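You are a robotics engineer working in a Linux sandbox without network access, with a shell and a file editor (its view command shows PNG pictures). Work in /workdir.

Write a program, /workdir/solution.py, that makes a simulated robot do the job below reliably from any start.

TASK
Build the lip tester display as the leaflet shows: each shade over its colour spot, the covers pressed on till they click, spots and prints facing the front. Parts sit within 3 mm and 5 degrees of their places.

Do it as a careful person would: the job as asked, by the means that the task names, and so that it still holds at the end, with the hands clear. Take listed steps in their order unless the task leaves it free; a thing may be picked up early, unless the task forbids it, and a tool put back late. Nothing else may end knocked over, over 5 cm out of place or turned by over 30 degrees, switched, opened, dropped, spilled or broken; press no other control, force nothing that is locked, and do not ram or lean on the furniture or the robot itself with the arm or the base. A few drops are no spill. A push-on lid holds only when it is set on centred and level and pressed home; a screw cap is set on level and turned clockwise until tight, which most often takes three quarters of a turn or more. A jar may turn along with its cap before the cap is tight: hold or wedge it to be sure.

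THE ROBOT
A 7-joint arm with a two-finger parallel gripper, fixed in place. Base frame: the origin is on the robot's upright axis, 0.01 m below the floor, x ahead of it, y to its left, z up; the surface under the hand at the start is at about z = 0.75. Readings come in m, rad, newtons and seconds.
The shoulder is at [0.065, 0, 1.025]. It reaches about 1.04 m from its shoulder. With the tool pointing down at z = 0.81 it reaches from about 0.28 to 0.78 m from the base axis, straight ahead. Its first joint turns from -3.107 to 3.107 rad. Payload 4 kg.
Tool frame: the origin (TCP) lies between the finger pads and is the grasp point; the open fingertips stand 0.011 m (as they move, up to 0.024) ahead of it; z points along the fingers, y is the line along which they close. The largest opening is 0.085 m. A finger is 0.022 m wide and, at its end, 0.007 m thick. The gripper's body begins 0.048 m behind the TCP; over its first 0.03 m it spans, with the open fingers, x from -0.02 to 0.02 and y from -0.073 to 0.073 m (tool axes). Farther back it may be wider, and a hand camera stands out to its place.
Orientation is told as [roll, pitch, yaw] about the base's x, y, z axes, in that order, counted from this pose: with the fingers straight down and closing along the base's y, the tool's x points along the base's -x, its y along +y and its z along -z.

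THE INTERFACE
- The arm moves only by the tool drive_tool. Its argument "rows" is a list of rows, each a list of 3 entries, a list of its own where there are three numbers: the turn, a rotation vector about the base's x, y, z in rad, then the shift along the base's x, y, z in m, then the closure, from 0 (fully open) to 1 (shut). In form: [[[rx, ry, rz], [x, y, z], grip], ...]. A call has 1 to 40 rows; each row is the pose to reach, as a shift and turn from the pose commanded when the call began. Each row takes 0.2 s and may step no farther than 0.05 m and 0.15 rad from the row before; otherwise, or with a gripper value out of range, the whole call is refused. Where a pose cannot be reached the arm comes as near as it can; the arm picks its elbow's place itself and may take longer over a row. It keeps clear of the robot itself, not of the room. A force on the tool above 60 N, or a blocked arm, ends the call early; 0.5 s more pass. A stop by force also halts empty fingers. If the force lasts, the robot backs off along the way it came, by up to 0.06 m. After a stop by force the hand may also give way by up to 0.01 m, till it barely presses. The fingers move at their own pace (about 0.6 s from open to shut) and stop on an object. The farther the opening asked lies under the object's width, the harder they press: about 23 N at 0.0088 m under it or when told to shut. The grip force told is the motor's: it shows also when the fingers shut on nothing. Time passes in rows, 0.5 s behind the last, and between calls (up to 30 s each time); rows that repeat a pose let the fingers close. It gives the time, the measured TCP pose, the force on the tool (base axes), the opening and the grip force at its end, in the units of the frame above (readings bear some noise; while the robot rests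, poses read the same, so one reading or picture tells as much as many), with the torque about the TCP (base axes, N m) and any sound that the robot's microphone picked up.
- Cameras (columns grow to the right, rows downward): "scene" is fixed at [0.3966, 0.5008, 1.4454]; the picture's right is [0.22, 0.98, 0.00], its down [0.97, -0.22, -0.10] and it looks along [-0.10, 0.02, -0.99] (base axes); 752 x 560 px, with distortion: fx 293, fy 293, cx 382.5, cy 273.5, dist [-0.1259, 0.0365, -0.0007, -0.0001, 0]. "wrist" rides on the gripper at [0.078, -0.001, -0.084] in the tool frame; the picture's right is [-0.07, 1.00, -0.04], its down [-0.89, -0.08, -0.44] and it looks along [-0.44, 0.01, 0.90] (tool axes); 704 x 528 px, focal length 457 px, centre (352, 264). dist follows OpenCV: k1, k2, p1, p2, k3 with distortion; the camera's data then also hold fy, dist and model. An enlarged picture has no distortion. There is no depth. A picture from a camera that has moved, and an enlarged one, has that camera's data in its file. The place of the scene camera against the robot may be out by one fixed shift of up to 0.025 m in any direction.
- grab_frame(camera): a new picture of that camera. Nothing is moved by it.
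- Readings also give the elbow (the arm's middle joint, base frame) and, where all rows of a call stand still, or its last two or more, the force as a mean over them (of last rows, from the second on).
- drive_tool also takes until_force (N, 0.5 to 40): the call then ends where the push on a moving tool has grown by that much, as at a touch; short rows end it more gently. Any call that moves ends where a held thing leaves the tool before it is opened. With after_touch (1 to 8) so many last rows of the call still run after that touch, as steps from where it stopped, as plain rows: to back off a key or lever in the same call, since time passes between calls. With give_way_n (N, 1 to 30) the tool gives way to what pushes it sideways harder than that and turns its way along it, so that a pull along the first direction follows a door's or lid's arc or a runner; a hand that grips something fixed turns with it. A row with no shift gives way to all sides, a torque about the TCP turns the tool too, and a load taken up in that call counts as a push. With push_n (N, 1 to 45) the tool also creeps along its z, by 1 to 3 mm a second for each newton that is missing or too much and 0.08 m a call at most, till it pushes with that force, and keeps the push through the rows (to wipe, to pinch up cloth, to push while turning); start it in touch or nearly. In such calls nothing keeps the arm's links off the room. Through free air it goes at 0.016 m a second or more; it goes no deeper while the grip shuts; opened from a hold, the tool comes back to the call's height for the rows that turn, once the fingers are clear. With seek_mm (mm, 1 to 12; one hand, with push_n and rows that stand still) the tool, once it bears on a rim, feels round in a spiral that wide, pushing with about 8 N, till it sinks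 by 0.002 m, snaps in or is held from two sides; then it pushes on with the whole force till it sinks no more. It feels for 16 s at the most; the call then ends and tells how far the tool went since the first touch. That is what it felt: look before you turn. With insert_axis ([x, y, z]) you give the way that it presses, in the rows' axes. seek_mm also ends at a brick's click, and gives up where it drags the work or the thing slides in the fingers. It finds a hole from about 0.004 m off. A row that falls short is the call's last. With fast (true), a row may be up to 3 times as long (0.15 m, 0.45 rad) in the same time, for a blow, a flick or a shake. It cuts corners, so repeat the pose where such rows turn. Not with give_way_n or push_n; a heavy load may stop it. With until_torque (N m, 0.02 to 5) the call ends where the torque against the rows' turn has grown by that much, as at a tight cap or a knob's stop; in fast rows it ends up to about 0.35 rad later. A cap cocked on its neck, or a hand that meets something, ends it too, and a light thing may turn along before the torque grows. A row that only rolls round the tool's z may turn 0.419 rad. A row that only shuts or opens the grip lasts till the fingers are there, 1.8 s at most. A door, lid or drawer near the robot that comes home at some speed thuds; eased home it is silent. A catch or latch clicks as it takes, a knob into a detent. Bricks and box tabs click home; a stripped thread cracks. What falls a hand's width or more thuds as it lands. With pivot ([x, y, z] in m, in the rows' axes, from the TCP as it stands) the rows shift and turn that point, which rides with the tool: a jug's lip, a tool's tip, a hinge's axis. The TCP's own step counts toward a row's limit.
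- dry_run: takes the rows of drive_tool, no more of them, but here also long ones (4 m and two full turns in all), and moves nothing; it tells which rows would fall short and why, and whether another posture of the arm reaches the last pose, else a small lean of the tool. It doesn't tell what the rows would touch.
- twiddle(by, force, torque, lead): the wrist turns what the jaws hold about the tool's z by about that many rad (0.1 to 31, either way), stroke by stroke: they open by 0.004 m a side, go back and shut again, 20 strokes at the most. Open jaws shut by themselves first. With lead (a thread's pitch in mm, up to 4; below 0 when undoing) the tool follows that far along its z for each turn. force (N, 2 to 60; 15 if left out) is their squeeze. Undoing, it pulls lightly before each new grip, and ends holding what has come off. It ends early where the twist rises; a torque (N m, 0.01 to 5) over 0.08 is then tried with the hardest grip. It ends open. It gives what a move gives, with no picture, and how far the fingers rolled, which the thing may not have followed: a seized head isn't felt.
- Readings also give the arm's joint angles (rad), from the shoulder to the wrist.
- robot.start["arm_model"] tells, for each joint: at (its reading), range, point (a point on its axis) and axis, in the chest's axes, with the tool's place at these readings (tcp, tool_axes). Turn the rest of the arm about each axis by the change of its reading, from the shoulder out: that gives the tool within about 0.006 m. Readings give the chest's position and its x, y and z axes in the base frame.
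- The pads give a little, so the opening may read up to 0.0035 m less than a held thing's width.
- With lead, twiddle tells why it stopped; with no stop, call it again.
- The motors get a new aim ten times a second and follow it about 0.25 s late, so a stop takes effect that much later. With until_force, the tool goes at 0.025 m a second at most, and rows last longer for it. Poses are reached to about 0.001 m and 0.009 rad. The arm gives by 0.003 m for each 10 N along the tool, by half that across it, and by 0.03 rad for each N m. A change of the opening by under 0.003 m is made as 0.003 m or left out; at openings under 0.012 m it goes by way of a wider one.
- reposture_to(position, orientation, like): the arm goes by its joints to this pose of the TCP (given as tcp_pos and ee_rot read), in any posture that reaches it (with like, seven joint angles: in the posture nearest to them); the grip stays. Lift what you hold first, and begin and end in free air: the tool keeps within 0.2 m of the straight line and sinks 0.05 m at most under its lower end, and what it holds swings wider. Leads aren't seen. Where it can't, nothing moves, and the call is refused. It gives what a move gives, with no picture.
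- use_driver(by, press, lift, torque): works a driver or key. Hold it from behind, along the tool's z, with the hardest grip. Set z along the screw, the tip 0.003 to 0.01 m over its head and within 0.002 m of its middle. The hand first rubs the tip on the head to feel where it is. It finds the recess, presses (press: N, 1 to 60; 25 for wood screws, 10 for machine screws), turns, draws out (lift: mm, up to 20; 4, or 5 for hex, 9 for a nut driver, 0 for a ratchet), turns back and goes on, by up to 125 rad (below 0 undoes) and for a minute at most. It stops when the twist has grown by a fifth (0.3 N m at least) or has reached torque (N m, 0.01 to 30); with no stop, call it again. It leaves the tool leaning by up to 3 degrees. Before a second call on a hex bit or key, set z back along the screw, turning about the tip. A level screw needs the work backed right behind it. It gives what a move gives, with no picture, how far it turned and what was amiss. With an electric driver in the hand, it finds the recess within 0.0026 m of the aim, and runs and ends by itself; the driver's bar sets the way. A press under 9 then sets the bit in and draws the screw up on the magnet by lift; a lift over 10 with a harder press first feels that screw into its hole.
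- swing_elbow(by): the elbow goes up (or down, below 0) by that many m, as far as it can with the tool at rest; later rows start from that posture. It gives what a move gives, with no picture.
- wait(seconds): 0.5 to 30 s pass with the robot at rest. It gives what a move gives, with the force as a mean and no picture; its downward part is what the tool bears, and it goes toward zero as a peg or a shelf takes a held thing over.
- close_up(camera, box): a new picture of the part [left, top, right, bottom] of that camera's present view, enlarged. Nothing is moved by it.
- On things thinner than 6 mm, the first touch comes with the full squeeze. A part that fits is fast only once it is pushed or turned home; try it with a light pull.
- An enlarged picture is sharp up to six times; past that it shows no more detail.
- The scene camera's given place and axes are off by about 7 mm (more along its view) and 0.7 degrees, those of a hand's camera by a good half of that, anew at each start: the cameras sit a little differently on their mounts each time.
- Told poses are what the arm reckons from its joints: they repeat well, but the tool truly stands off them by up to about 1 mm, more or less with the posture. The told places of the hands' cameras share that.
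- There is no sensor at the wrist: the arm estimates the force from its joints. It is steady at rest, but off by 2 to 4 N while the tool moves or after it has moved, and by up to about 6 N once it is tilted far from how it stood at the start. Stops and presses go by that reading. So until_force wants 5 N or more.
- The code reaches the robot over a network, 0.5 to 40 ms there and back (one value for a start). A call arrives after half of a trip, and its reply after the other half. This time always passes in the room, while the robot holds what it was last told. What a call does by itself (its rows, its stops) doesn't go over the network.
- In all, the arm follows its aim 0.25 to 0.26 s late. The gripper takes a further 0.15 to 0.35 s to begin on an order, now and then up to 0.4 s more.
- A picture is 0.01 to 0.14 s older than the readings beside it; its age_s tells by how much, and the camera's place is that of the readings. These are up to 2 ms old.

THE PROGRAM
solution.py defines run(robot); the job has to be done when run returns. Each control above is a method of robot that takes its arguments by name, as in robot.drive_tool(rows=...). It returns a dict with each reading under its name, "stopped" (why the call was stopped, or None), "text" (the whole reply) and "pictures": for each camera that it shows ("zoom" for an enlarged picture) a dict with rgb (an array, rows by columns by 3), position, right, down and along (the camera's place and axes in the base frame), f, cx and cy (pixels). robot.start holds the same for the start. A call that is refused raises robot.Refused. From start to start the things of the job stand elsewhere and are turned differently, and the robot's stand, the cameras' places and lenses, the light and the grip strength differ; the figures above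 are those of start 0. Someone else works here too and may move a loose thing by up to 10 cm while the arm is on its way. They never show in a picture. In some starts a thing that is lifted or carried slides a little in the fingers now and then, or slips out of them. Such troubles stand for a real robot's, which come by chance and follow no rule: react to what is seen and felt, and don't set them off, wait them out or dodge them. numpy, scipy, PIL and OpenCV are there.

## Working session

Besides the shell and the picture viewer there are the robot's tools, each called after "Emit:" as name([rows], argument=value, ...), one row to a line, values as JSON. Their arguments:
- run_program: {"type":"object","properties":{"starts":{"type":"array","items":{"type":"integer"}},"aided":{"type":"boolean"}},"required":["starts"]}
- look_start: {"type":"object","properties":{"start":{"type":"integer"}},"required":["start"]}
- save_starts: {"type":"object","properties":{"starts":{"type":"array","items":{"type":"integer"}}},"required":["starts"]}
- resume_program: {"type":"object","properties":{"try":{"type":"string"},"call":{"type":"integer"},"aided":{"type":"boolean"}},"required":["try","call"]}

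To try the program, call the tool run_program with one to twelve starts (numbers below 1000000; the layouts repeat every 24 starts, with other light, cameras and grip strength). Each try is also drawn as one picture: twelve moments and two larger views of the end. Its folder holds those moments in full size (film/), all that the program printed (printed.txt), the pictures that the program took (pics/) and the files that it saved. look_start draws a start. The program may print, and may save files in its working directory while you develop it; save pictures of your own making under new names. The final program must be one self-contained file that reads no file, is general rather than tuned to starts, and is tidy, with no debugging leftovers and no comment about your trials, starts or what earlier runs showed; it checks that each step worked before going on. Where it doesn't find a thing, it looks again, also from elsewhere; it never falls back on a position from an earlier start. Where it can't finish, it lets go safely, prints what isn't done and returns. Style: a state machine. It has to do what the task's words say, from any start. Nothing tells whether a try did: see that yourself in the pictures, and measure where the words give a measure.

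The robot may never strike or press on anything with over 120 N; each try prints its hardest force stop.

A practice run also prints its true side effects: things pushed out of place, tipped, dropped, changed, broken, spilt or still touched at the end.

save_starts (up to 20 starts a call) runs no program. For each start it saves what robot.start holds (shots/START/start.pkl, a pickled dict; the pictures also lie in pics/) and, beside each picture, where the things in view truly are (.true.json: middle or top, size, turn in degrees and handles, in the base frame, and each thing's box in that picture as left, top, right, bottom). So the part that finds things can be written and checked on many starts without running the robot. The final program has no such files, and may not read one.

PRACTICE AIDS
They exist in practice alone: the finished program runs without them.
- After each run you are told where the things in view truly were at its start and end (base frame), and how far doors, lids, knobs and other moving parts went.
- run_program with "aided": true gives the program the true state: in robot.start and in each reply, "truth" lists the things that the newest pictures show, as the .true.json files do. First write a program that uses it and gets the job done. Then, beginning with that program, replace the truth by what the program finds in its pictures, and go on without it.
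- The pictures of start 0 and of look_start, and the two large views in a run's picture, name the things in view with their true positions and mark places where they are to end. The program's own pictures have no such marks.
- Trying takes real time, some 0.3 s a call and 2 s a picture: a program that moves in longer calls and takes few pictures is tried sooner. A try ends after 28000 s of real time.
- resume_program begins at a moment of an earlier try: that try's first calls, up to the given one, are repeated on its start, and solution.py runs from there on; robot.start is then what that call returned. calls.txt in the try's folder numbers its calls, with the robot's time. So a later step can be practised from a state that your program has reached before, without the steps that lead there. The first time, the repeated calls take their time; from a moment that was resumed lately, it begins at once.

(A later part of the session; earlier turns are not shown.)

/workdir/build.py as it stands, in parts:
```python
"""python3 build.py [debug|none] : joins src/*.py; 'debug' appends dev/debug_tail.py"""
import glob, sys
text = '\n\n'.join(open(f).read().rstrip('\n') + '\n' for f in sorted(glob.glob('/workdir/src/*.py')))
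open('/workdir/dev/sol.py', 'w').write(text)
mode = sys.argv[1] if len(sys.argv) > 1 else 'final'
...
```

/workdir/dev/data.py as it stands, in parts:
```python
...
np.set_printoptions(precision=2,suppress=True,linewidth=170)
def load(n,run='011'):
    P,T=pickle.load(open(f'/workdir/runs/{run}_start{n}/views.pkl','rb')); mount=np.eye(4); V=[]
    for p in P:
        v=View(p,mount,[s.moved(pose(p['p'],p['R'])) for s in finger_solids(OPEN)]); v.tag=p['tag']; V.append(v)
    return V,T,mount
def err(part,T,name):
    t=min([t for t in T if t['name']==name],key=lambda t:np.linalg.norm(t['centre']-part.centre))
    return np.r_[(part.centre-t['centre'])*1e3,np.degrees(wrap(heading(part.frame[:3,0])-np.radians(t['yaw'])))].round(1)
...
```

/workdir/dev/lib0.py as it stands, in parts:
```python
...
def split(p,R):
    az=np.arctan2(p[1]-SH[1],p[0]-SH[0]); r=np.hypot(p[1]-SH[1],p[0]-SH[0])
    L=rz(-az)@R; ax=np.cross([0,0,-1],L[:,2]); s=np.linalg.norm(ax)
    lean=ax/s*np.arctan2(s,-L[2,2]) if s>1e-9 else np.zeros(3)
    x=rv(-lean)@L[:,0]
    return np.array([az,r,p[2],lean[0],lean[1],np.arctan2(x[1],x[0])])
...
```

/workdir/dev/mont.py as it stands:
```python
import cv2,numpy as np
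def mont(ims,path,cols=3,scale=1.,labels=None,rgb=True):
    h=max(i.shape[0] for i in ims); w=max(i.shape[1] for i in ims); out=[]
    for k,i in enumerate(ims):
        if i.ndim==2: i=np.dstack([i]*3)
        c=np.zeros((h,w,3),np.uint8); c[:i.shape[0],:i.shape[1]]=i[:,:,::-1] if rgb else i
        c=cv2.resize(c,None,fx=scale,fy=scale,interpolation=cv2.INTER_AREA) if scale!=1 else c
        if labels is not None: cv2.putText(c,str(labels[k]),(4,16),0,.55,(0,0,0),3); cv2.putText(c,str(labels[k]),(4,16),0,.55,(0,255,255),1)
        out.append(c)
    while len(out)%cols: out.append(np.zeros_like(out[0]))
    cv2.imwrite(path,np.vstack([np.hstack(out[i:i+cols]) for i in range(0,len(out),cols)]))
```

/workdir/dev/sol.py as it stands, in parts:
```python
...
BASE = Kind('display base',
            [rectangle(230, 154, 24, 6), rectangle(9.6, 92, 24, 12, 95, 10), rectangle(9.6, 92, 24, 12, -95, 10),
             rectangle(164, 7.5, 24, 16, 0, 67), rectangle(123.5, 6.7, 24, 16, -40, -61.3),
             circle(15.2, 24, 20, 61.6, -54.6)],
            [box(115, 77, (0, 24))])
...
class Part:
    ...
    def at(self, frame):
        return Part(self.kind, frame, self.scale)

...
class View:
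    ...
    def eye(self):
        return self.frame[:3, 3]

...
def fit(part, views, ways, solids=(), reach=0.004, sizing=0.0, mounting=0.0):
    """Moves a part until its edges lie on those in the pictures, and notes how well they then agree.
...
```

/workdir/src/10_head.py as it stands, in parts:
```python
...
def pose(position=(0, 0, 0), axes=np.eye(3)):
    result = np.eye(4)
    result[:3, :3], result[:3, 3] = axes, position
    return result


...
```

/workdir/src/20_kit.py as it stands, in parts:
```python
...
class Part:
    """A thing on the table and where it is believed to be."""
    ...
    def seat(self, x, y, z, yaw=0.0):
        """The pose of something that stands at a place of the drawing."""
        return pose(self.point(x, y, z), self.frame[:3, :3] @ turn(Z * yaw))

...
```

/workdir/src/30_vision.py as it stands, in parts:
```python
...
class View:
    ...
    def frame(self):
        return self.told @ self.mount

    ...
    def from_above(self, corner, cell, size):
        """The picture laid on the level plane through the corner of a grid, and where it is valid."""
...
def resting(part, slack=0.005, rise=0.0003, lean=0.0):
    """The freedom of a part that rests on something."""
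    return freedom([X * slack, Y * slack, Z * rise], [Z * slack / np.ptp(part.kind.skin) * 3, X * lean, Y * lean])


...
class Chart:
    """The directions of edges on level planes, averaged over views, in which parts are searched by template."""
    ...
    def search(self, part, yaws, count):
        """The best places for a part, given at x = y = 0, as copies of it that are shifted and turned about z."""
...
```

View /tmp/a.png

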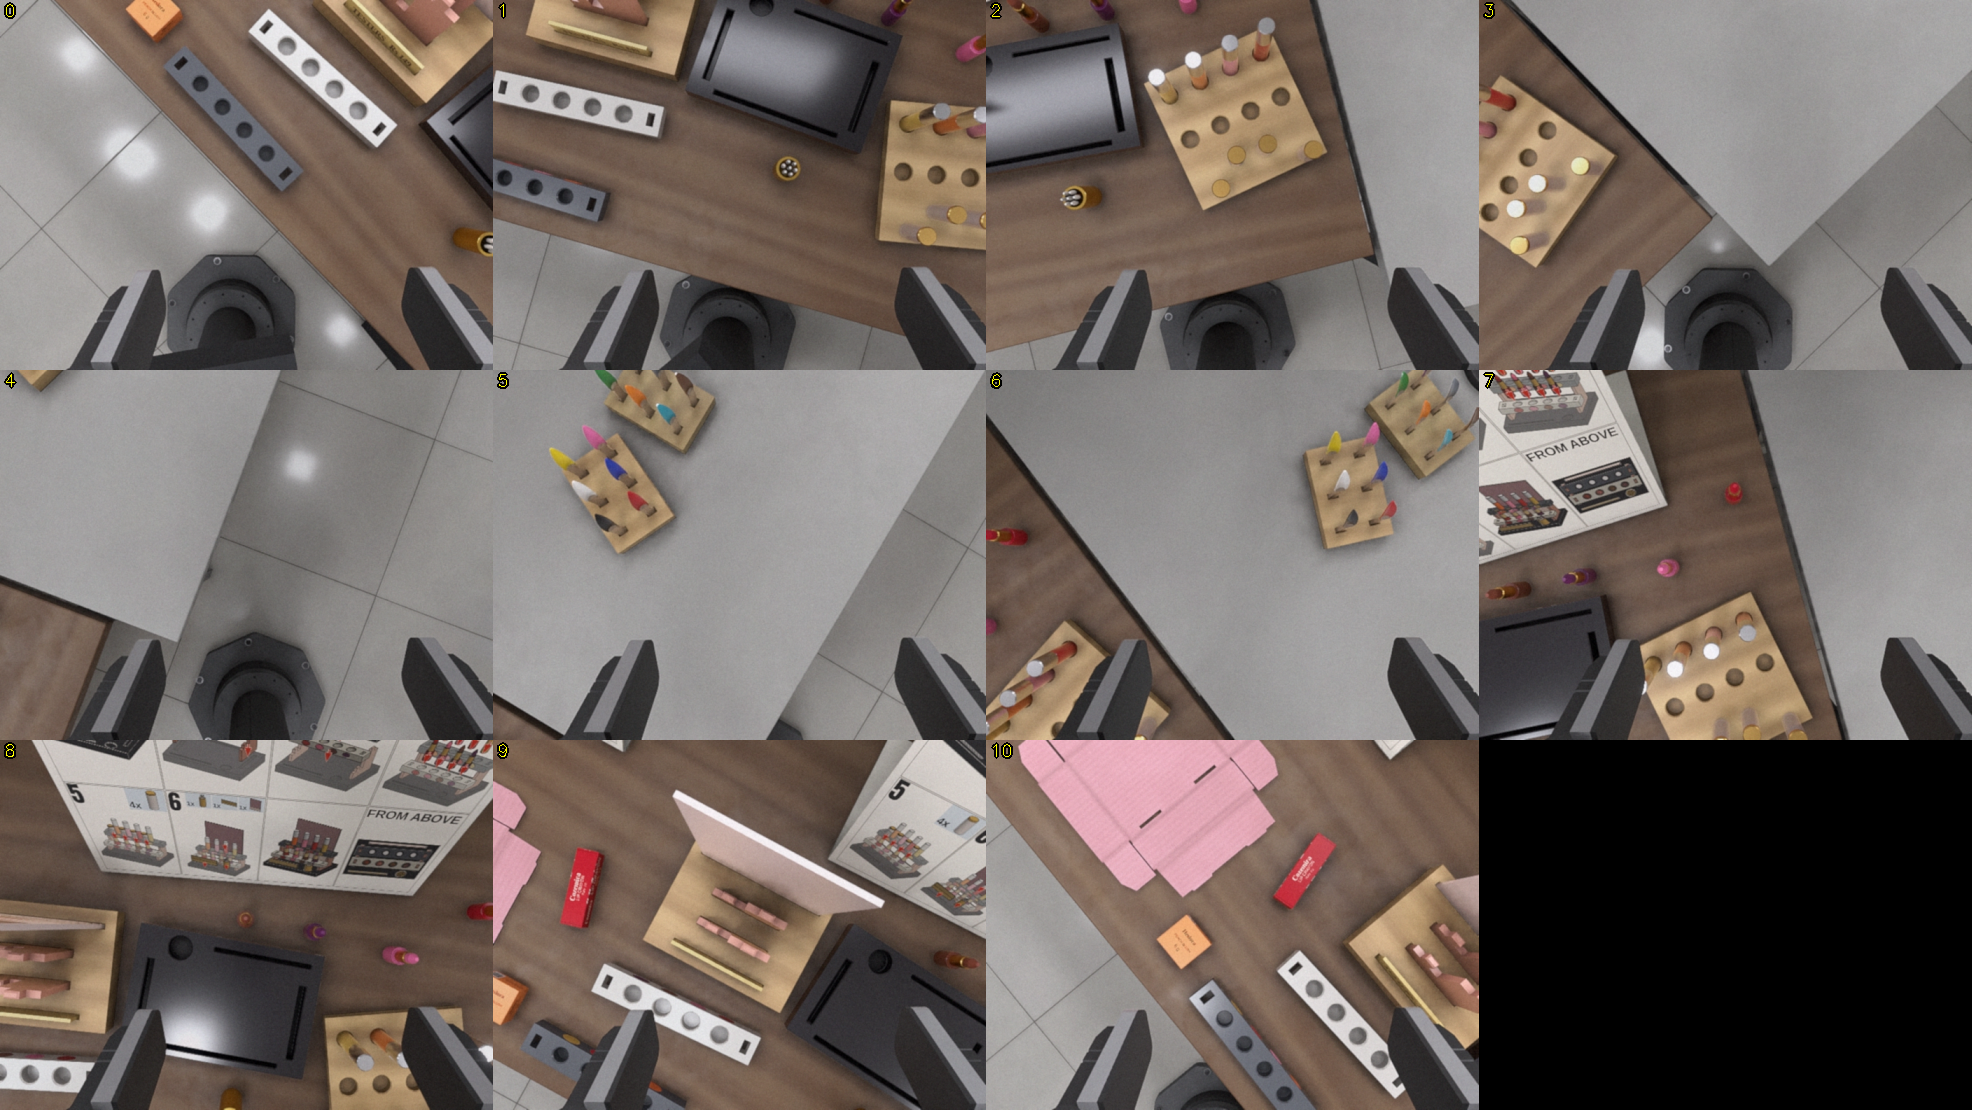

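Emit:
run_program(starts=[36,37,38,39,40,41], aided=true)

```text
start 36: the program ran to its end; ended at 66 s after 52 calls; force stops 0; side effects: none; picture: runs/012_start36/film.png
truly, at the start (base frame, m): display base middle [0.377, 0.404, 0.742], turned 73.0 degrees; stepped side panel middle [0.31, 0.725, 0.781], turned -124.0 degrees; stepped side panel middle [0.288, 0.691, 0.781], turned 56.0 degrees; lipstick bar middle [0.148, 0.547, 0.739], turned -43.0 degrees; gloss bar middle [0.21, 0.589, 0.739], turned -52.0 degrees; header card middle [0.331, 0.757, 0.839], turned 146.0 degrees; price strip middle [0.266, 0.659, 0.755], turned -34.0 degrees; matt lipstick middle [0.465, 0.142, 0.765], turned 93.0 degrees; matt lipstick middle [0.518, 0.604, 0.765], turned 92.0 degrees; matt lipstick middle [0.419, 0.188, 0.765], turned -101.0 degrees; matt lipstick middle [0.596, 0.125, 0.765], turned -19.0 degrees; sealed lip gloss middle [0.67, 0.271, 0.778], turned 70.0 degrees; sealed lip gloss middle [0.624, 0.345, 0.778], turned 84.0 degrees; sealed lip gloss middle [0.694, 0.235, 0.778], turned -167.0 degrees; sealed lip gloss middle [0.647, 0.308, 0.778], turned 162.0 degrees; wand cup middle [0.533, 0.107, 0.763], turned 159.0 degrees
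truly, at the end (base frame, m): display base middle [0.377, 0.404, 0.742], turned 73.0 degrees; stepped side panel middle [0.31, 0.725, 0.781], turned -124.0 degrees; stepped side panel middle [0.288, 0.691, 0.781], turned 56.0 degrees; lipstick bar middle [0.148, 0.547, 0.739], turned -43.0 degrees; gloss bar middle [0.21, 0.589, 0.739], turned -52.0 degrees; header card middle [0.331, 0.757, 0.839], turned 146.0 degrees; price strip middle [0.266, 0.659, 0.755], turned -34.0 degrees; matt lipstick middle [0.465, 0.142, 0.765], turned 93.0 degrees; matt lipstick middle [0.518, 0.604, 0.765], turned 92.0 degrees; matt lipstick middle [0.419, 0.188, 0.765], turned -101.0 degrees; matt lipstick middle [0.596, 0.125, 0.765], turned -19.0 degrees; sealed lip gloss middle [0.67, 0.271, 0.778], turned 70.0 degrees; sealed lip gloss middle [0.624, 0.345, 0.778], turned 84.0 degrees; sealed lip gloss middle [0.694, 0.235, 0.778], turned -167.0 degrees; sealed lip gloss middle [0.647, 0.308, 0.778], turned 162.0 degrees; wand cup middle [0.533, 0.107, 0.763], turned 159.0 degrees

start 37: the program ran to its end; ended at 60 s after 49 calls; force stops 0; side effects: none; picture: runs/012_start37/film.png
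truly, at the start (base frame, m): display base middle [0.52, 0.384, 0.753], turned 39.0 degrees; stepped side panel middle [0.447, 0.603, 0.791], turned -154.0 degrees; stepped side panel middle [0.411, 0.586, 0.791], turned -154.0 degrees; lipstick bar middle [0.223, 0.401, 0.75], turned -51.0 degrees; gloss bar middle [0.286, 0.498, 0.75], turned -62.0 degrees; header card middle [0.481, 0.62, 0.848], turned 116.0 degrees; price strip middle [0.377, 0.569, 0.765], turned -64.0 degrees; matt lipstick middle [0.657, 0.316, 0.775], turned -118.0 degrees; matt lipstick middle [0.501, -0.018, 0.775], turned 165.0 degrees; matt lipstick middle [0.713, 0.205, 0.775], turned 46.0 degrees; matt lipstick middle [0.479, 0.195, 0.775], turned -10.0 degrees; sealed lip gloss middle [0.589, 0.166, 0.787], turned 25.0 degrees; sealed lip gloss middle [0.621, 0.137, 0.787], turned 114.0 degrees; sealed lip gloss middle [0.684, 0.079, 0.787], turned -180.0 degrees; sealed lip gloss middle [0.652, 0.108, 0.787], turned 8.0 degrees; wand cup middle [0.381, 0.234, 0.773], turned -45.0 degrees
truly, at the end (base frame, m): display base middle [0.52, 0.384, 0.753], turned 39.0 degrees; stepped side panel middle [0.447, 0.603, 0.791], turned -154.0 degrees; stepped side panel middle [0.411, 0.586, 0.791], turned -154.0 degrees; lipstick bar middle [0.223, 0.401, 0.75], turned -51.0 degrees; gloss bar middle [0.286, 0.498, 0.75], turned -62.0 degrees; header card middle [0.481, 0.62, 0.848], turned 116.0 degrees; price strip middle [0.377, 0.569, 0.765], turned -64.0 degrees; matt lipstick middle [0.657, 0.316, 0.775], turned -118.0 degrees; matt lipstick middle [0.501, -0.018, 0.775], turned 165.0 degrees; matt lipstick middle [0.713, 0.205, 0.775], turned 46.0 degrees; matt lipstick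 middle [0.479, 0.195, 0.775], turned -10.0 degrees; sealed lip gloss middle [0.589, 0.166, 0.787], turned 25.0 degrees; sealed lip gloss middle [0.621, 0.137, 0.787], turned 114.0 degrees; sealed lip gloss middle [0.684, 0.079, 0.787], turned -180.0 degrees; sealed lip gloss middle [0.652, 0.108, 0.787], turned 8.0 degrees; wand cup middle [0.381, 0.234, 0.773], turned -45.0 degrees
skip base 1.6 0.1

start 38: the program ran to its end; ended at 57 s after 52 calls; force stops 0; side effects: none; picture: runs/012_start38/film.png
truly, at the start (base frame, m): display base middle [0.262, 0.483, 0.755], turned -53.0 degrees; stepped side panel middle [0.097, 0.706, 0.792], turned -155.0 degrees; stepped side panel middle [0.062, 0.689, 0.792], turned 25.0 degrees; lipstick bar middle [-0.062, 0.532, 0.752], turned -48.0 degrees; gloss bar middle [0.032, 0.542, 0.752], turned -47.0 degrees; header card middle [0.131, 0.722, 0.849], turned 115.0 degrees; price strip middle [0.028, 0.673, 0.767], turned -65.0 degrees; matt lipstick middle [0.316, 0.192, 0.777], turned -143.0 degrees; matt lipstick middle [0.367, 0.554, 0.777], turned 121.0 degrees; matt lipstick middle [0.456, 0.539, 0.777], turned -68.0 degrees; matt lipstick middle [0.27, 0.665, 0.777], turned -2.0 degrees; sealed lip gloss middle [0.518, 0.353, 0.789], turned -174.0 degrees; sealed lip gloss middle [0.554, 0.332, 0.789], turned -98.0 degrees; sealed lip gloss middle [0.481, 0.375, 0.789], turned -102.0 degrees; sealed lip gloss middle [0.445, 0.397, 0.789], turned 124.0 degrees; wand cup middle [0.183, 0.361, 0.775], turned -162.0 degrees
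truly, at the end (base frame, m): display base middle [0.262, 0.483, 0.755], turned -53.0 degrees; stepped side panel middle [0.097, 0.706, 0.792], turned -155.0 degrees; stepped side panel middle [0.062, 0.689, 0.792], turned 25.0 degrees; lipstick bar middle [-0.062, 0.532, 0.752], turned -48.0 degrees; gloss bar middle [0.032, 0.542, 0.752], turned -47.0 degrees; header card middle [0.131, 0.722, 0.849], turned 115.0 degrees; price strip middle [0.028, 0.673, 0.767], turned -65.0 degrees; matt lipstick middle [0.316, 0.192, 0.777], turned -143.0 degrees; matt lipstick middle [0.367, 0.554, 0.777], turned 121.0 degrees; matt lipstick middle [0.456, 0.539, 0.777], turned -68.0 degrees; matt lipstick middle [0.27, 0.665, 0.777], turned -2.0 degrees; sealed lip gloss middle [0.518, 0.353, 0.789], turned -174.0 degrees; sealed lip gloss middle [0.554, 0.332, 0.789], turned -98.0 degrees; sealed lip gloss middle [0.481, 0.375, 0.789], turned -102.0 degrees; sealed lip gloss middle [0.445, 0.397, 0.789], turned 124.0 degrees; wand cup middle [0.183, 0.361, 0.775], turned -162.0 degrees
   >> ['stops so far: 1', "stopped in row 12: the arm was blocked (arm near the robot's body); the commanded pose is now the measured one"] []
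   >> ['stops so far: 1'] []
   >> ['stops so far: 1'] []
   >> ['stops so far: 1'] []
   >> ['stops so far: 1'] []
   >> ['stops so far: 1'] []

start 39: the program ran to its end; ended at 55 s after 52 calls; force stops 0; side effects: none; picture: runs/012_start39/film.png
truly, at the start (base frame, m): display base middle [0.503, 0.274, 0.758], turned 93.0 degrees; stepped side panel middle [0.391, 0.533, 0.795], turned -169.0 degrees; stepped side panel middle [0.352, 0.525, 0.795], turned 11.0 degrees; lipstick bar middle [0.213, 0.325, 0.755], turned -50.0 degrees; gloss bar middle [0.25, 0.398, 0.755], turned -53.0 degrees; header card middle [0.428, 0.54, 0.852], turned 101.0 degrees; price strip middle [0.315, 0.519, 0.77], turned -79.0 degrees; matt lipstick middle [0.733, 0.031, 0.78], turned -17.0 degrees; matt lipstick middle [0.687, 0.205, 0.78], turned 43.0 degrees; matt lipstick middle [0.484, -0.105, 0.78], turned 38.0 degrees; matt lipstick middle [0.409, -0.029, 0.78], turned 116.0 degrees; sealed lip gloss middle [0.662, 0.1, 0.792], turned -115.0 degrees; sealed lip gloss middle [0.693, 0.02, 0.792], turned 25.0 degrees; sealed lip gloss middle [0.678, 0.06, 0.792], turned 45.0 degrees; sealed lip gloss middle [0.647, 0.14, 0.792], turned 166.0 degrees; wand cup middle [0.392, 0.117, 0.778], turned -5.0 degrees
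truly, at the end (base frame, m): display base middle [0.503, 0.274, 0.758], turned 93.0 degrees; stepped side panel middle [0.391, 0.533, 0.795], turned -169.0 degrees; stepped side panel middle [0.352, 0.525, 0.795], turned 11.0 degrees; lipstick bar middle [0.213, 0.325, 0.755], turned -50.0 degrees; gloss bar middle [0.25, 0.398, 0.755], turned -53.0 degrees; header card middle [0.428, 0.54, 0.852], turned 101.0 degrees; price strip middle [0.315, 0.519, 0.77], turned -79.0 degrees; matt lipstick middle [0.733, 0.031, 0.78], turned -17.0 degrees; matt lipstick middle [0.687, 0.205, 0.78], turned 43.0 degrees; matt lipstick middle [0.484, -0.105, 0.78], turned 38.0 degrees; matt lipstick middle [0.409, -0.029, 0.78], turned 116.0 degrees; sealed lip gloss middle [0.662, 0.1, 0.792], turned -115.0 degrees; sealed lip gloss middle [0.693, 0.02, 0.792], turned 25.0 degrees; sealed lip gloss middle [0.678, 0.06, 0.792], turned 45.0 degrees; sealed lip gloss middle [0.647, 0.14, 0.792], turned 166.0 degrees; wand cup middle [0.392, 0.117, 0.778], turned -5.0 degrees

start 40: the program ran to its end; ended at 60 s after 52 calls; force stops 0; side effects: none; picture: runs/012_start40/film.png
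truly, at the start (base frame, m): display base middle [0.247, 0.454, 0.759], turned 36.0 degrees; stepped side panel middle [0.182, 0.746, 0.794], turned -138.0 degrees; stepped side panel middle [0.154, 0.722, 0.794], turned -138.0 degrees; lipstick bar middle [-0.022, 0.489, 0.757], turned -45.0 degrees; gloss bar middle [0.029, 0.651, 0.757], turned -37.0 degrees; header card middle [0.208, 0.769, 0.847], turned 132.0 degrees; price strip middle [0.129, 0.699, 0.771], turned -48.0 degrees; matt lipstick middle [0.59, 0.338, 0.78], turned 46.0 degrees; matt lipstick middle [0.613, 0.41, 0.78], turned -85.0 degrees; matt lipstick middle [0.407, 0.579, 0.78], turned -19.0 degrees; matt lipstick middle [0.295, 0.236, 0.78], turned -119.0 degrees; sealed lip gloss middle [0.515, 0.291, 0.791], turned -22.0 degrees; sealed lip gloss middle [0.445, 0.387, 0.791], turned 73.0 degrees; sealed lip gloss middle [0.492, 0.323, 0.791], turned 160.0 degrees; sealed lip gloss middle [0.469, 0.355, 0.791], turned -48.0 degrees; wand cup middle [0.22, 0.236, 0.778], turned -46.0 degrees
truly, at the end (base frame, m): display base middle [0.247, 0.454, 0.759], turned 36.0 degrees; stepped side panel middle [0.182, 0.746, 0.794], turned -138.0 degrees; stepped side panel middle [0.154, 0.722, 0.794], turned -138.0 degrees; lipstick bar middle [-0.022, 0.489, 0.757], turned -45.0 degrees; gloss bar middle [0.029, 0.651, 0.757], turned -37.0 degrees; header card middle [0.208, 0.769, 0.847], turned 132.0 degrees; price strip middle [0.129, 0.699, 0.771], turned -48.0 degrees; matt lipstick middle [0.59, 0.338, 0.78], turned 46.0 degrees; matt lipstick middle [0.613, 0.41, 0.78], turned -85.0 degrees; matt lipstick middle [0.407, 0.579, 0.78], turned -19.0 degrees; matt lipstick middle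 [0.295, 0.236, 0.78], turned -119.0 degrees; sealed lip gloss middle [0.515, 0.291, 0.791], turned -22.0 degrees; sealed lip gloss middle [0.445, 0.387, 0.791], turned 73.0 degrees; sealed lip gloss middle [0.492, 0.323, 0.791], turned 160.0 degrees; sealed lip gloss middle [0.469, 0.355, 0.791], turned -48.0 degrees; wand cup middle [0.22, 0.236, 0.778], turned -46.0 degrees

start 41: the program ran to its end; ended at 58 s after 49 calls; force stops 0; side effects: none; picture: runs/012_start41/film.png
truly, at the start (base frame, m): display base middle [0.294, 0.554, 0.746], turned -129.0 degrees; stepped side panel middle [0.148, 0.727, 0.781], turned -154.0 degrees; stepped side panel middle [0.115, 0.711, 0.781], turned 26.0 degrees; lipstick bar middle [0.078, 0.462, 0.743], turned 130.0 degrees; gloss bar middle [0.033, 0.606, 0.743], turned -40.0 degrees; header card middle [0.179, 0.743, 0.833], turned 116.0 degrees; price strip middle [0.083, 0.696, 0.757], turned -64.0 degrees; matt lipstick middle [0.215, 0.412, 0.766], turned -161.0 degrees; matt lipstick middle [0.305, 0.354, 0.766], turned -76.0 degrees; matt lipstick middle [0.565, 0.468, 0.766], turned -19.0 degrees; matt lipstick middle [0.306, 0.299, 0.766], turned 45.0 degrees; sealed lip gloss middle [0.577, 0.343, 0.778], turned -10.0 degrees; sealed lip gloss middle [0.526, 0.404, 0.778], turned -45.0 degrees; sealed lip gloss middle [0.501, 0.434, 0.778], turned 177.0 degrees; sealed lip gloss middle [0.552, 0.373, 0.778], turned -162.0 degrees; wand cup middle [0.386, 0.218, 0.764], turned -17.0 degrees
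truly, at the end (base frame, m): display base middle [0.294, 0.554, 0.746], turned -129.0 degrees; stepped side panel middle [0.148, 0.727, 0.781], turned -154.0 degrees; stepped side panel middle [0.115, 0.711, 0.781], turned 26.0 degrees; lipstick bar middle [0.078, 0.462, 0.743], turned 130.0 degrees; gloss bar middle [0.033, 0.606, 0.743], turned -40.0 degrees; header card middle [0.179, 0.743, 0.833], turned 116.0 degrees; price strip middle [0.083, 0.696, 0.757], turned -64.0 degrees; matt lipstick middle [0.215, 0.412, 0.766], turned -161.0 degrees; matt lipstick middle [0.305, 0.354, 0.766], turned -76.0 degrees; matt lipstick middle [0.565, 0.468, 0.766], turned -19.0 degrees; matt lipstick middle [0.306, 0.299, 0.766], turned 45.0 degrees; sealed lip gloss middle [0.577, 0.343, 0.778], turned -10.0 degrees; sealed lip gloss middle [0.526, 0.404, 0.778], turned -45.0 degrees; sealed lip gloss middle [0.501, 0.434, 0.778], turned 177.0 degrees; sealed lip gloss middle [0.552, 0.373, 0.778], turned -162.0 degrees; wand cup middle [0.386, 0.218, 0.764], turned -17.0 degrees
skip base 1.6 0.1
```

```bash
cd /workdir && cat runs/012_start38/printed.txt; tail -22 runs/012_start38/calls.txt | cut -c1-260; cd dev; python3 - <<'E'
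from data import *
import lib0
P,T=pickle.load(open('/workdir/runs/012_start38/views.pkl','rb'))
for p in P[10:]: print(p['p'],np.array(p['q']),lib0.split(p['p'],p['R']),'W',p['p']-.31*p['R'][:,2])
s=pickle.load(open('/workdir/shots/0/start.pkl','rb'))
print(s['arm_model'])
E
```

```text
   >> ['stops so far: 1', "stopped in row 12: the arm was blocked (arm near the robot's body); the commanded pose is now the measured one"] []
   >> ['stops so far: 1'] []
   >> ['stops so far: 1'] []
   >> ['stops so far: 1'] []
   >> ['stops so far: 1'] []
   >> ['stops so far: 1'] []
31 33.0 s grab_frame
32 34.7 s drive_tool
33 35.4 s drive_tool
34 35.5 s grab_frame
35 39.5 s drive_tool
36 40.2 s drive_tool
37 40.2 s close_up
38 42.1 s drive_tool
39 42.9 s drive_tool
40 42.9 s grab_frame
41 45.8 s drive_tool
42 46.5 s drive_tool
43 46.6 s grab_frame
44 50.2 s drive_tool
45 50.9 s drive_tool
46 50.9 s grab_frame
47 53.2 s drive_tool
48 54.0 s drive_tool
49 54.0 s close_up
50 56.3 s drive_tool
51 57.0 s drive_tool
52 57.0 s close_up
[0.12 0.67 1.1 ] [ 1.62  0.63  0.36  0.89 -0.29  1.28  0.15] [ 1.48  0.67  1.1   0.03 -0.37 -0.  ] W [0.12 0.56 1.38]
[0.12 0.43 1.03] [ 1.54  0.28 -0.12  1.6   0.33  1.24  1.7 ] [ 1.44  0.44  1.03 -0.26 -0.09  2.03] W [0.03 0.41 1.33]
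[0.31 0.55 0.99] [ 1.    0.83 -0.01  0.79 -0.26  1.6   1.77] [1.14 0.6  0.99 0.27 0.05 1.63] W [0.39 0.53 1.29]
[0.24 0.44 0.91] [ 1.41  0.35  0.35  2.02 -0.42  0.45  0.43] [ 1.17  0.48  0.91  0.04 -0.37  0.  ] W [0.21 0.33 1.2 ]
[0.21 0.42 0.98] [ 1.67  0.38  0.41  1.66  0.1   1.08 -1.54] [ 1.22  0.45  0.98 -0.23 -0.07 -1.42] W [0.14 0.43 1.28]
[0.33 0.34 1.04] [ 1.17  0.25  0.57  1.68 -0.43  1.2  -1.61] [ 0.91  0.44  1.04  0.23 -0.15 -2.04] W [0.36 0.26 1.33]
[0.38 0.47 1.03] [ 1.03  0.7   0.36  0.93 -0.38  1.64 -0.89] [ 0.98  0.57  1.03  0.17  0.05 -1.11] W [0.43 0.45 1.34]
{'at': [1.47847, 0.33842, 0.01309, 1.36589, -0.00419, 1.43658, 1.67639], 'range': [[-3.05433, 3.05433], [-2.19911, 2.19911], [-3.05433, 3.05433], [0.03491, 2.53073], [-3.05433, 3.05433], [-2.04204, 2.04204], [-3.05433, 3.05433]], 'point': [[0.06, 0.0, -0.1284], [0.0654, -0.0005, 0.0], [0.0781, 0.0685, 0.1985], [0.0782, 0.1387, 0.3969], [0.0936, 0.3448, 0.3691], [0.1045, 0.4492, 0.355], [0.1043, 0.4493, 0.1876]], 'axis': [[0.0, 0.0, 1.0], [-0.9957, 0.0922, 0.0], [-0.0306, -0.3305, -0.9433], [-0.9945, 0.1045, -0.0043], [-0.1041, -0.9856, 0.133], [-0.9945, 0.105, -0.0002], [-0.0003, -0.0008, 1.0]], 'slides': [False, False, False, False, False, False, False], 'tcp': [0.1044, 0.4494, 0.0455], 'tool_axes': [[-1.0, -0.0003, -0.0003], [-0.0003, 1.0, 0.0008], [0.0003, 0.0008, -1.0]]}
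```

Emit:
run_program(starts=[42,43,44,45,46,47], aided=true)

```text
start 42: the program ran to its end; ended at 57 s after 52 calls; force stops 0; side effects: none; picture: runs/013_start42/film.png
truly, at the start (base frame, m): display base middle [0.462, 0.315, 0.762], turned -73.0 degrees; stepped side panel middle [0.384, 0.571, 0.798], turned -166.0 degrees; stepped side panel middle [0.347, 0.562, 0.798], turned 14.0 degrees; lipstick bar middle [0.116, 0.459, 0.759], turned 126.0 degrees; gloss bar middle [0.241, 0.442, 0.759], turned -53.0 degrees; header card middle [0.42, 0.58, 0.853], turned 104.0 degrees; price strip middle [0.311, 0.553, 0.773], turned -76.0 degrees; matt lipstick middle [0.36, 0.195, 0.783], turned 43.0 degrees; matt lipstick middle [0.226, 0.334, 0.783], turned 46.0 degrees; matt lipstick middle [0.624, 0.33, 0.783], turned -54.0 degrees; matt lipstick middle [0.618, 0.418, 0.783], turned -172.0 degrees; sealed lip gloss middle [0.641, 0.187, 0.795], turned -126.0 degrees; sealed lip gloss middle [0.658, 0.149, 0.795], turned -149.0 degrees; sealed lip gloss middle [0.674, 0.11, 0.795], turned 80.0 degrees; sealed lip gloss middle [0.69, 0.072, 0.795], turned -155.0 degrees; wand cup middle [0.392, 0.148, 0.781], turned -135.0 degrees
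truly, at the end (base frame, m): display base middle [0.462, 0.315, 0.762], turned -73.0 degrees; stepped side panel middle [0.384, 0.571, 0.798], turned -166.0 degrees; stepped side panel middle [0.347, 0.562, 0.798], turned 14.0 degrees; lipstick bar middle [0.116, 0.459, 0.759], turned 126.0 degrees; gloss bar middle [0.241, 0.442, 0.759], turned -53.0 degrees; header card middle [0.42, 0.58, 0.853], turned 104.0 degrees; price strip middle [0.311, 0.553, 0.773], turned -76.0 degrees; matt lipstick middle [0.36, 0.195, 0.783], turned 43.0 degrees; matt lipstick middle [0.226, 0.334, 0.783], turned 46.0 degrees; matt lipstick middle [0.624, 0.33, 0.783], turned -54.0 degrees; matt lipstick middle [0.618, 0.418, 0.783], turned -172.0 degrees; sealed lip gloss middle [0.641, 0.187, 0.795], turned -126.0 degrees; sealed lip gloss middle [0.658, 0.149, 0.795], turned -149.0 degrees; sealed lip gloss middle [0.674, 0.11, 0.795], turned 80.0 degrees; sealed lip gloss middle [0.69, 0.072, 0.795], turned -155.0 degrees; wand cup middle [0.392, 0.148, 0.781], turned -135.0 degrees

start 43: the program ran to its end; ended at 55 s after 46 calls; force stops 0; side effects: none; picture: runs/013_start43/film.png
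truly, at the start (base frame, m): display base middle [0.523, 0.542, 0.745], turned 114.0 degrees; stepped side panel middle [0.415, 0.78, 0.779], turned -123.0 degrees; stepped side panel middle [0.395, 0.75, 0.779], turned 57.0 degrees; lipstick bar middle [0.254, 0.56, 0.742], turned -39.0 degrees; gloss bar middle [0.309, 0.678, 0.742], turned -49.0 degrees; header card middle [0.434, 0.809, 0.832], turned 147.0 degrees; price strip middle [0.376, 0.721, 0.756], turned -33.0 degrees; matt lipstick middle [0.34, 0.434, 0.765], turned 15.0 degrees; matt lipstick middle [0.459, 0.201, 0.765], turned 147.0 degrees; matt lipstick middle [0.544, 0.189, 0.765], turned 29.0 degrees; matt lipstick middle [0.403, 0.318, 0.765], turned -159.0 degrees; sealed lip gloss middle [0.652, 0.393, 0.777], turned -96.0 degrees; sealed lip gloss middle [0.692, 0.325, 0.777], turned -172.0 degrees; sealed lip gloss middle [0.672, 0.359, 0.777], turned -174.0 degrees; sealed lip gloss middle [0.711, 0.291, 0.777], turned 0.0 degrees; wand cup middle [0.388, 0.41, 0.763], turned 60.0 degrees
truly, at the end (base frame, m): display base middle [0.523, 0.542, 0.745], turned 114.0 degrees; stepped side panel middle [0.415, 0.78, 0.779], turned -123.0 degrees; stepped side panel middle [0.395, 0.75, 0.779], turned 57.0 degrees; lipstick bar middle [0.254, 0.56, 0.742], turned -39.0 degrees; gloss bar middle [0.309, 0.678, 0.742], turned -49.0 degrees; header card middle [0.434, 0.809, 0.832], turned 147.0 degrees; price strip middle [0.376, 0.721, 0.756], turned -33.0 degrees; matt lipstick middle [0.34, 0.434, 0.765], turned 15.0 degrees; matt lipstick middle [0.459, 0.201, 0.765], turned 147.0 degrees; matt lipstick middle [0.544, 0.189, 0.765], turned 29.0 degrees; matt lipstick middle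 [0.403, 0.318, 0.765], turned -159.0 degrees; sealed lip gloss middle [0.652, 0.393, 0.777], turned -96.0 degrees; sealed lip gloss middle [0.692, 0.325, 0.777], turned -172.0 degrees; sealed lip gloss middle [0.672, 0.359, 0.777], turned -174.0 degrees; sealed lip gloss middle [0.711, 0.291, 0.777], turned 0.0 degrees; wand cup middle [0.388, 0.41, 0.763], turned 60.0 degrees
skip base 1.6 0.1
skip base -1.3 0.55

start 44: the program ran to its end; ended at 63 s after 52 calls; force stops 0; side effects: none; picture: runs/013_start44/film.png
truly, at the start (base frame, m): display base middle [0.539, 0.187, 0.748], turned -147.0 degrees; stepped side panel middle [0.587, 0.443, 0.784], turned 155.0 degrees; stepped side panel middle [0.552, 0.459, 0.784], turned -25.0 degrees; lipstick bar middle [0.314, 0.421, 0.745], turned 105.0 degrees; gloss bar middle [0.399, 0.465, 0.745], turned -85.0 degrees; header card middle [0.62, 0.428, 0.838], turned 65.0 degrees; price strip middle [0.52, 0.474, 0.759], turned -115.0 degrees; matt lipstick middle [0.437, 0.038, 0.769], turned -59.0 degrees; matt lipstick middle [0.74, 0.181, 0.769], turned -167.0 degrees; matt lipstick middle [0.403, 0.139, 0.769], turned -123.0 degrees; matt lipstick middle [0.365, 0.195, 0.769], turned 75.0 degrees; sealed lip gloss middle [0.679, -0.021, 0.781], turned 2.0 degrees; sealed lip gloss middle [0.673, 0.019, 0.781], turned -65.0 degrees; sealed lip gloss middle [0.691, -0.102, 0.781], turned -155.0 degrees; sealed lip gloss middle [0.685, -0.062, 0.781], turned 180.0 degrees; wand cup middle [0.452, -0.161, 0.767], turned 109.0 degrees
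truly, at the end (base frame, m): display base middle [0.539, 0.187, 0.748], turned -147.0 degrees; stepped side panel middle [0.587, 0.443, 0.784], turned 155.0 degrees; stepped side panel middle [0.552, 0.459, 0.784], turned -25.0 degrees; lipstick bar middle [0.314, 0.421, 0.745], turned 105.0 degrees; gloss bar middle [0.399, 0.465, 0.745], turned -85.0 degrees; header card middle [0.62, 0.428, 0.838], turned 65.0 degrees; price strip middle [0.52, 0.474, 0.759], turned -115.0 degrees; matt lipstick middle [0.437, 0.038, 0.769], turned -59.0 degrees; matt lipstick middle [0.74, 0.181, 0.769], turned -167.0 degrees; matt lipstick middle [0.403, 0.139, 0.769], turned -123.0 degrees; matt lipstick middle [0.365, 0.195, 0.769], turned 75.0 degrees; sealed lip gloss middle [0.679, -0.021, 0.781], turned 2.0 degrees; sealed lip gloss middle [0.673, 0.019, 0.781], turned -65.0 degrees; sealed lip gloss middle [0.691, -0.102, 0.781], turned -155.0 degrees; sealed lip gloss middle [0.685, -0.062, 0.781], turned 180.0 degrees; wand cup middle [0.452, -0.161, 0.767], turned 109.0 degrees

start 45: the program ran to its end; ended at 59 s after 52 calls; force stops 0; side effects: none; picture: runs/013_start45/film.png
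truly, at the start (base frame, m): display base middle [0.315, 0.522, 0.754], turned 55.0 degrees; stepped side panel middle [0.138, 0.695, 0.791], turned -101.0 degrees; stepped side panel middle [0.13, 0.656, 0.791], turned 79.0 degrees; lipstick bar middle [-0.072, 0.493, 0.751], turned 165.0 degrees; gloss bar middle [0.061, 0.513, 0.751], turned -27.0 degrees; header card middle [0.145, 0.732, 0.848], turned 169.0 degrees; price strip middle [0.123, 0.62, 0.766], turned -11.0 degrees; matt lipstick middle [0.447, 0.117, 0.775], turned 29.0 degrees; matt lipstick middle [0.389, 0.199, 0.775], turned -91.0 degrees; matt lipstick middle [0.641, 0.363, 0.775], turned 140.0 degrees; matt lipstick middle [0.275, 0.369, 0.775], turned 67.0 degrees; sealed lip gloss middle [0.507, 0.488, 0.788], turned -95.0 degrees; sealed lip gloss middle [0.588, 0.463, 0.788], turned 111.0 degrees; sealed lip gloss middle [0.467, 0.501, 0.788], turned 124.0 degrees; sealed lip gloss middle [0.548, 0.475, 0.788], turned -34.0 degrees; wand cup middle [0.306, 0.271, 0.773], turned 30.0 degrees
truly, at the end (base frame, m): display base middle [0.315, 0.522, 0.754], turned 55.0 degrees; stepped side panel middle [0.138, 0.695, 0.791], turned -101.0 degrees; stepped side panel middle [0.13, 0.656, 0.791], turned 79.0 degrees; lipstick bar middle [-0.072, 0.493, 0.751], turned 165.0 degrees; gloss bar middle [0.061, 0.513, 0.751], turned -27.0 degrees; header card middle [0.145, 0.732, 0.848], turned 169.0 degrees; price strip middle [0.123, 0.62, 0.766], turned -11.0 degrees; matt lipstick middle [0.389, 0.199, 0.775], turned -91.0 degrees; matt lipstick middle [0.641, 0.363, 0.775], turned 140.0 degrees; matt lipstick middle [0.275, 0.369, 0.775], turned 67.0 degrees; sealed lip gloss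 middle [0.507, 0.488, 0.788], turned -95.0 degrees; sealed lip gloss middle [0.588, 0.463, 0.788], turned 111.0 degrees; sealed lip gloss middle [0.467, 0.501, 0.788], turned 124.0 degrees; sealed lip gloss middle [0.548, 0.475, 0.788], turned -34.0 degrees; wand cup middle [0.306, 0.271, 0.773], turned 30.0 degrees; lipstick cover middle [0.503, 0.38, 0.78], turned 86.0 degrees

start 46: the program ran to its end; ended at 65 s after 52 calls; force stops 0; side effects: none; picture: runs/013_start46/film.png
truly, at the start (base frame, m): display base middle [0.486, 0.337, 0.744], turned -50.0 degrees; stepped side panel middle [0.42, 0.596, 0.78], turned -148.0 degrees; stepped side panel middle [0.389, 0.576, 0.78], turned -148.0 degrees; lipstick bar middle [0.332, 0.333, 0.741], turned 120.0 degrees; gloss bar middle [0.206, 0.374, 0.741], turned -56.0 degrees; header card middle [0.451, 0.615, 0.833], turned 122.0 degrees; price strip middle [0.358, 0.558, 0.756], turned -58.0 degrees; matt lipstick middle [0.619, 0.232, 0.765], turned 95.0 degrees; matt lipstick middle [0.636, 0.402, 0.765], turned -110.0 degrees; matt lipstick middle [0.641, 0.343, 0.765], turned 79.0 degrees; matt lipstick middle [0.564, 0.201, 0.765], turned -156.0 degrees; sealed lip gloss middle [0.686, 0.111, 0.777], turned -172.0 degrees; sealed lip gloss middle [0.666, 0.145, 0.777], turned -150.0 degrees; sealed lip gloss middle [0.707, 0.076, 0.777], turned -73.0 degrees; sealed lip gloss middle [0.645, 0.179, 0.777], turned -157.0 degrees; wand cup middle [0.284, 0.263, 0.763], turned -94.0 degrees
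truly, at the end (base frame, m): display base middle [0.486, 0.337, 0.744], turned -50.0 degrees; stepped side panel middle [0.42, 0.596, 0.78], turned -148.0 degrees; stepped side panel middle [0.389, 0.576, 0.78], turned -148.0 degrees; lipstick bar middle [0.332, 0.333, 0.741], turned 120.0 degrees; gloss bar middle [0.206, 0.374, 0.741], turned -56.0 degrees; header card middle [0.451, 0.615, 0.833], turned 122.0 degrees; price strip middle [0.358, 0.558, 0.756], turned -58.0 degrees; matt lipstick middle [0.619, 0.232, 0.765], turned 95.0 degrees; matt lipstick middle [0.636, 0.402, 0.765], turned -110.0 degrees; matt lipstick middle [0.641, 0.343, 0.765], turned 79.0 degrees; matt lipstick middle [0.564, 0.201, 0.765], turned -156.0 degrees; sealed lip gloss middle [0.686, 0.111, 0.777], turned -172.0 degrees; sealed lip gloss middle [0.666, 0.145, 0.777], turned -150.0 degrees; sealed lip gloss middle [0.707, 0.076, 0.777], turned -73.0 degrees; sealed lip gloss middle [0.645, 0.179, 0.777], turned -157.0 degrees; wand cup middle [0.284, 0.263, 0.763], turned -94.0 degrees

start 47: the program ran to its end; ended at 54 s after 46 calls; force stops 0; side effects: none; picture: runs/013_start47/film.png
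truly, at the start (base frame, m): display base middle [0.495, 0.431, 0.762], turned 80.0 degrees; stepped side panel middle [0.282, 0.59, 0.802], turned -149.0 degrees; stepped side panel middle [0.246, 0.569, 0.802], turned -149.0 degrees; lipstick bar middle [0.362, 0.746, 0.759], turned 112.0 degrees; gloss bar middle [0.151, 0.459, 0.759], turned -46.0 degrees; header card middle [0.315, 0.61, 0.861], turned 121.0 degrees; price strip middle [0.212, 0.549, 0.775], turned -59.0 degrees; matt lipstick middle [0.832, 0.311, 0.785], turned -158.0 degrees; matt lipstick middle [0.318, 0.341, 0.785], turned 151.0 degrees; matt lipstick middle [0.405, 0.23, 0.785], turned 135.0 degrees; matt lipstick middle [0.699, 0.341, 0.785], turned 9.0 degrees; sealed lip gloss middle [0.682, 0.247, 0.799], turned 101.0 degrees; sealed lip gloss middle [0.608, 0.298, 0.799], turned 64.0 degrees; sealed lip gloss middle [0.645, 0.273, 0.799], turned 89.0 degrees; sealed lip gloss middle [0.719, 0.222, 0.799], turned 153.0 degrees; wand cup middle [0.433, 0.18, 0.783], turned -119.0 degrees
truly, at the end (base frame, m): display base middle [0.495, 0.431, 0.762], turned 80.0 degrees; stepped side panel middle [0.282, 0.59, 0.802], turned -149.0 degrees; stepped side panel middle [0.246, 0.569, 0.802], turned -149.0 degrees; lipstick bar middle [0.362, 0.746, 0.759], turned 112.0 degrees; gloss bar middle [0.151, 0.459, 0.759], turned -46.0 degrees; header card middle [0.315, 0.61, 0.861], turned 121.0 degrees; price strip middle [0.212, 0.549, 0.775], turned -59.0 degrees; matt lipstick middle [0.832, 0.311, 0.785], turned -158.0 degrees; matt lipstick middle [0.318, 0.341, 0.785], turned 151.0 degrees; matt lipstick middle [0.405, 0.23, 0.785], turned 135.0 degrees; matt lipstick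 middle [0.699, 0.341, 0.785], turned 9.0 degrees; sealed lip gloss middle [0.682, 0.247, 0.799], turned 101.0 degrees; sealed lip gloss middle [0.608, 0.298, 0.799], turned 64.0 degrees; sealed lip gloss middle [0.645, 0.273, 0.799], turned 89.0 degrees; sealed lip gloss middle [0.719, 0.222, 0.799], turned 153.0 degrees; wand cup middle [0.433, 0.18, 0.783], turned -119.0 degrees
skip base 1.6 0.1
skip base -1.3 0.55
```

```bash
cd /workdir
cd dev && python3 - <<'E'
import re
s=open('data.py').read()
s=s.replace("def load(n,run='011'):\n    P,T=pickle.load(open(f'/workdir/runs/{run}_start{n}/views.pkl','rb'))","import glob\ndef load(n):\n    P,T=pickle.load(open(glob.glob(f'/workdir/runs/01[123]_start{n}/views.pkl')[0],'rb'))")
open('data.py','w').write(s)
E
cat > t5.py <<'E'
from data import *
out={}
for n in range(24,48):
    V,T,mount=load(n); S=[v for v in V if v.tag=='survey']; t0=time.time()
    ch=Chart(S,(-.2,-.45),(1.,1.),.004); C=[]
    for s in (.94,.98,1.02,1.06): C+=ch.search(Part(BASE,pose(Z*.742),s),np.radians(np.arange(0,360,3)),1)
    b=max(C,key=lambda p:p.match); m0=b.match
    b=max([fit(b.at(b.seat(0,0,0,y)),S,resting(b,.01,.01),reach=.008,sizing=.03) for y in (0,np.pi)],key=lambda p:p.match); m1=b.match
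    fit(b,V,resting(b,.01,.01),reach=.012,sizing=.03,mounting=1); fit(b,V,resting(b,.01,.01),reach=.003,sizing=.03,mounting=1)
    z=b.frame[2,3]; s=b.scale
    if n>35: print(n,'base %.2f %.2f %.2f'%(m0,m1,b.match),err(b,T,'display base'),'len %.1f'%(s*230),T[0]['size'][0],'grain %.1f'%V[0].grain,'%.1fs'%(time.time()-t0))
    out[n]=(mount,b.frame,s)
pickle.dump(out,open('big.pkl','wb'))
E
python3 t5.py
cat >> data.py <<'E'
def ready(n):
    V,T,mount=load(n); m,f,s=pickle.load(open('/workdir/dev/big.pkl','rb'))[n]; mount[:]=m
    return V,[v for v in V if v.tag=='survey'],T,Part(BASE,f,s)
E
cat > t7.py <<'E'
from data import *
ims=[]
for n in range(24,48):
    V,S,T,b=ready(n); cell=.0025; size=(480,520); low=np.array([-.25,-.3,b.frame[2,3]+.02])
    g=np.dstack(np.meshgrid(np.arange(size[0]),np.arange(size[1])))*cell+low[:2]
    best=np.full(size[::-1],9.); im=np.zeros(size[::-1]+(3,))
    for v in S:
        t,ok=v.from_above(low,cell,size); d=np.linalg.norm(g-v.eye[:2],axis=2)+9*(ok==0); m=d<best; best[m]=d[m]; im[m]=(t[m]/16)**2-6
    ims.append(np.clip(im,0,255).astype(np.uint8)[::-1])
mont(ims[:12],'/tmp/a.png',4,1,list(range(12))); mont(ims[12:],'/tmp/b.png',4,1,list(range(12,24)))
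E
python3 t7.py
```

```text
36 base 0.59 0.69 0.90 [-1.2  1.1  1.2 -0.1] len 238.7 0.239 grain 0.7 5.9s
37 base 0.80 0.89 0.91 [ 0.5  0.8 -0.3 -0.5] len 234.7 0.235 grain 1.2 5.5s
38 base 0.82 0.92 0.95 [-0.1  0.6 -0.2 -0.5] len 231.7 0.232 grain 1.2 5.6s
39 base 0.65 0.56 0.90 [-0.2 -0.9 -0.5 -0.3] len 234.1 0.234 grain 0.9 5.6s
40 base 0.69 0.43 0.91 [0.7 1.3 0.7 0.3] len 215.5 0.216 grain 1.0 5.2s
41 base 0.75 0.84 0.90 [ 1.2 -0.  -0.5 -0. ] len 217.0 0.217 grain 1.1 5.2s
42 base 0.71 0.50 0.89 [ 0.9  0.8 -0.7 -0.3] len 227.5 0.227 grain 0.7 5.2s
43 base 0.79 0.74 0.90 [ 0.7  0.8 -2.5 -0. ] len 216.2 0.216 grain 0.6 5.1s
44 base 0.70 0.71 0.92 [ 0.3  0.7 -0.9 -0.1] len 224.3 0.224 grain 1.0 5.3s
45 base 0.78 0.68 0.89 [-0.6  0.5 -0.9  0.3] len 232.3 0.232 grain 0.9 5.6s
46 base 0.69 0.55 0.93 [-0.3 -0.4 -0.1  0.1] len 220.0 0.221 grain 1.0 5.4s
47 base 0.71 0.69 0.87 [ 0.6 -0.3  0.1 -0.3] len 244.4 0.244 grain 0.6 5.3s
```

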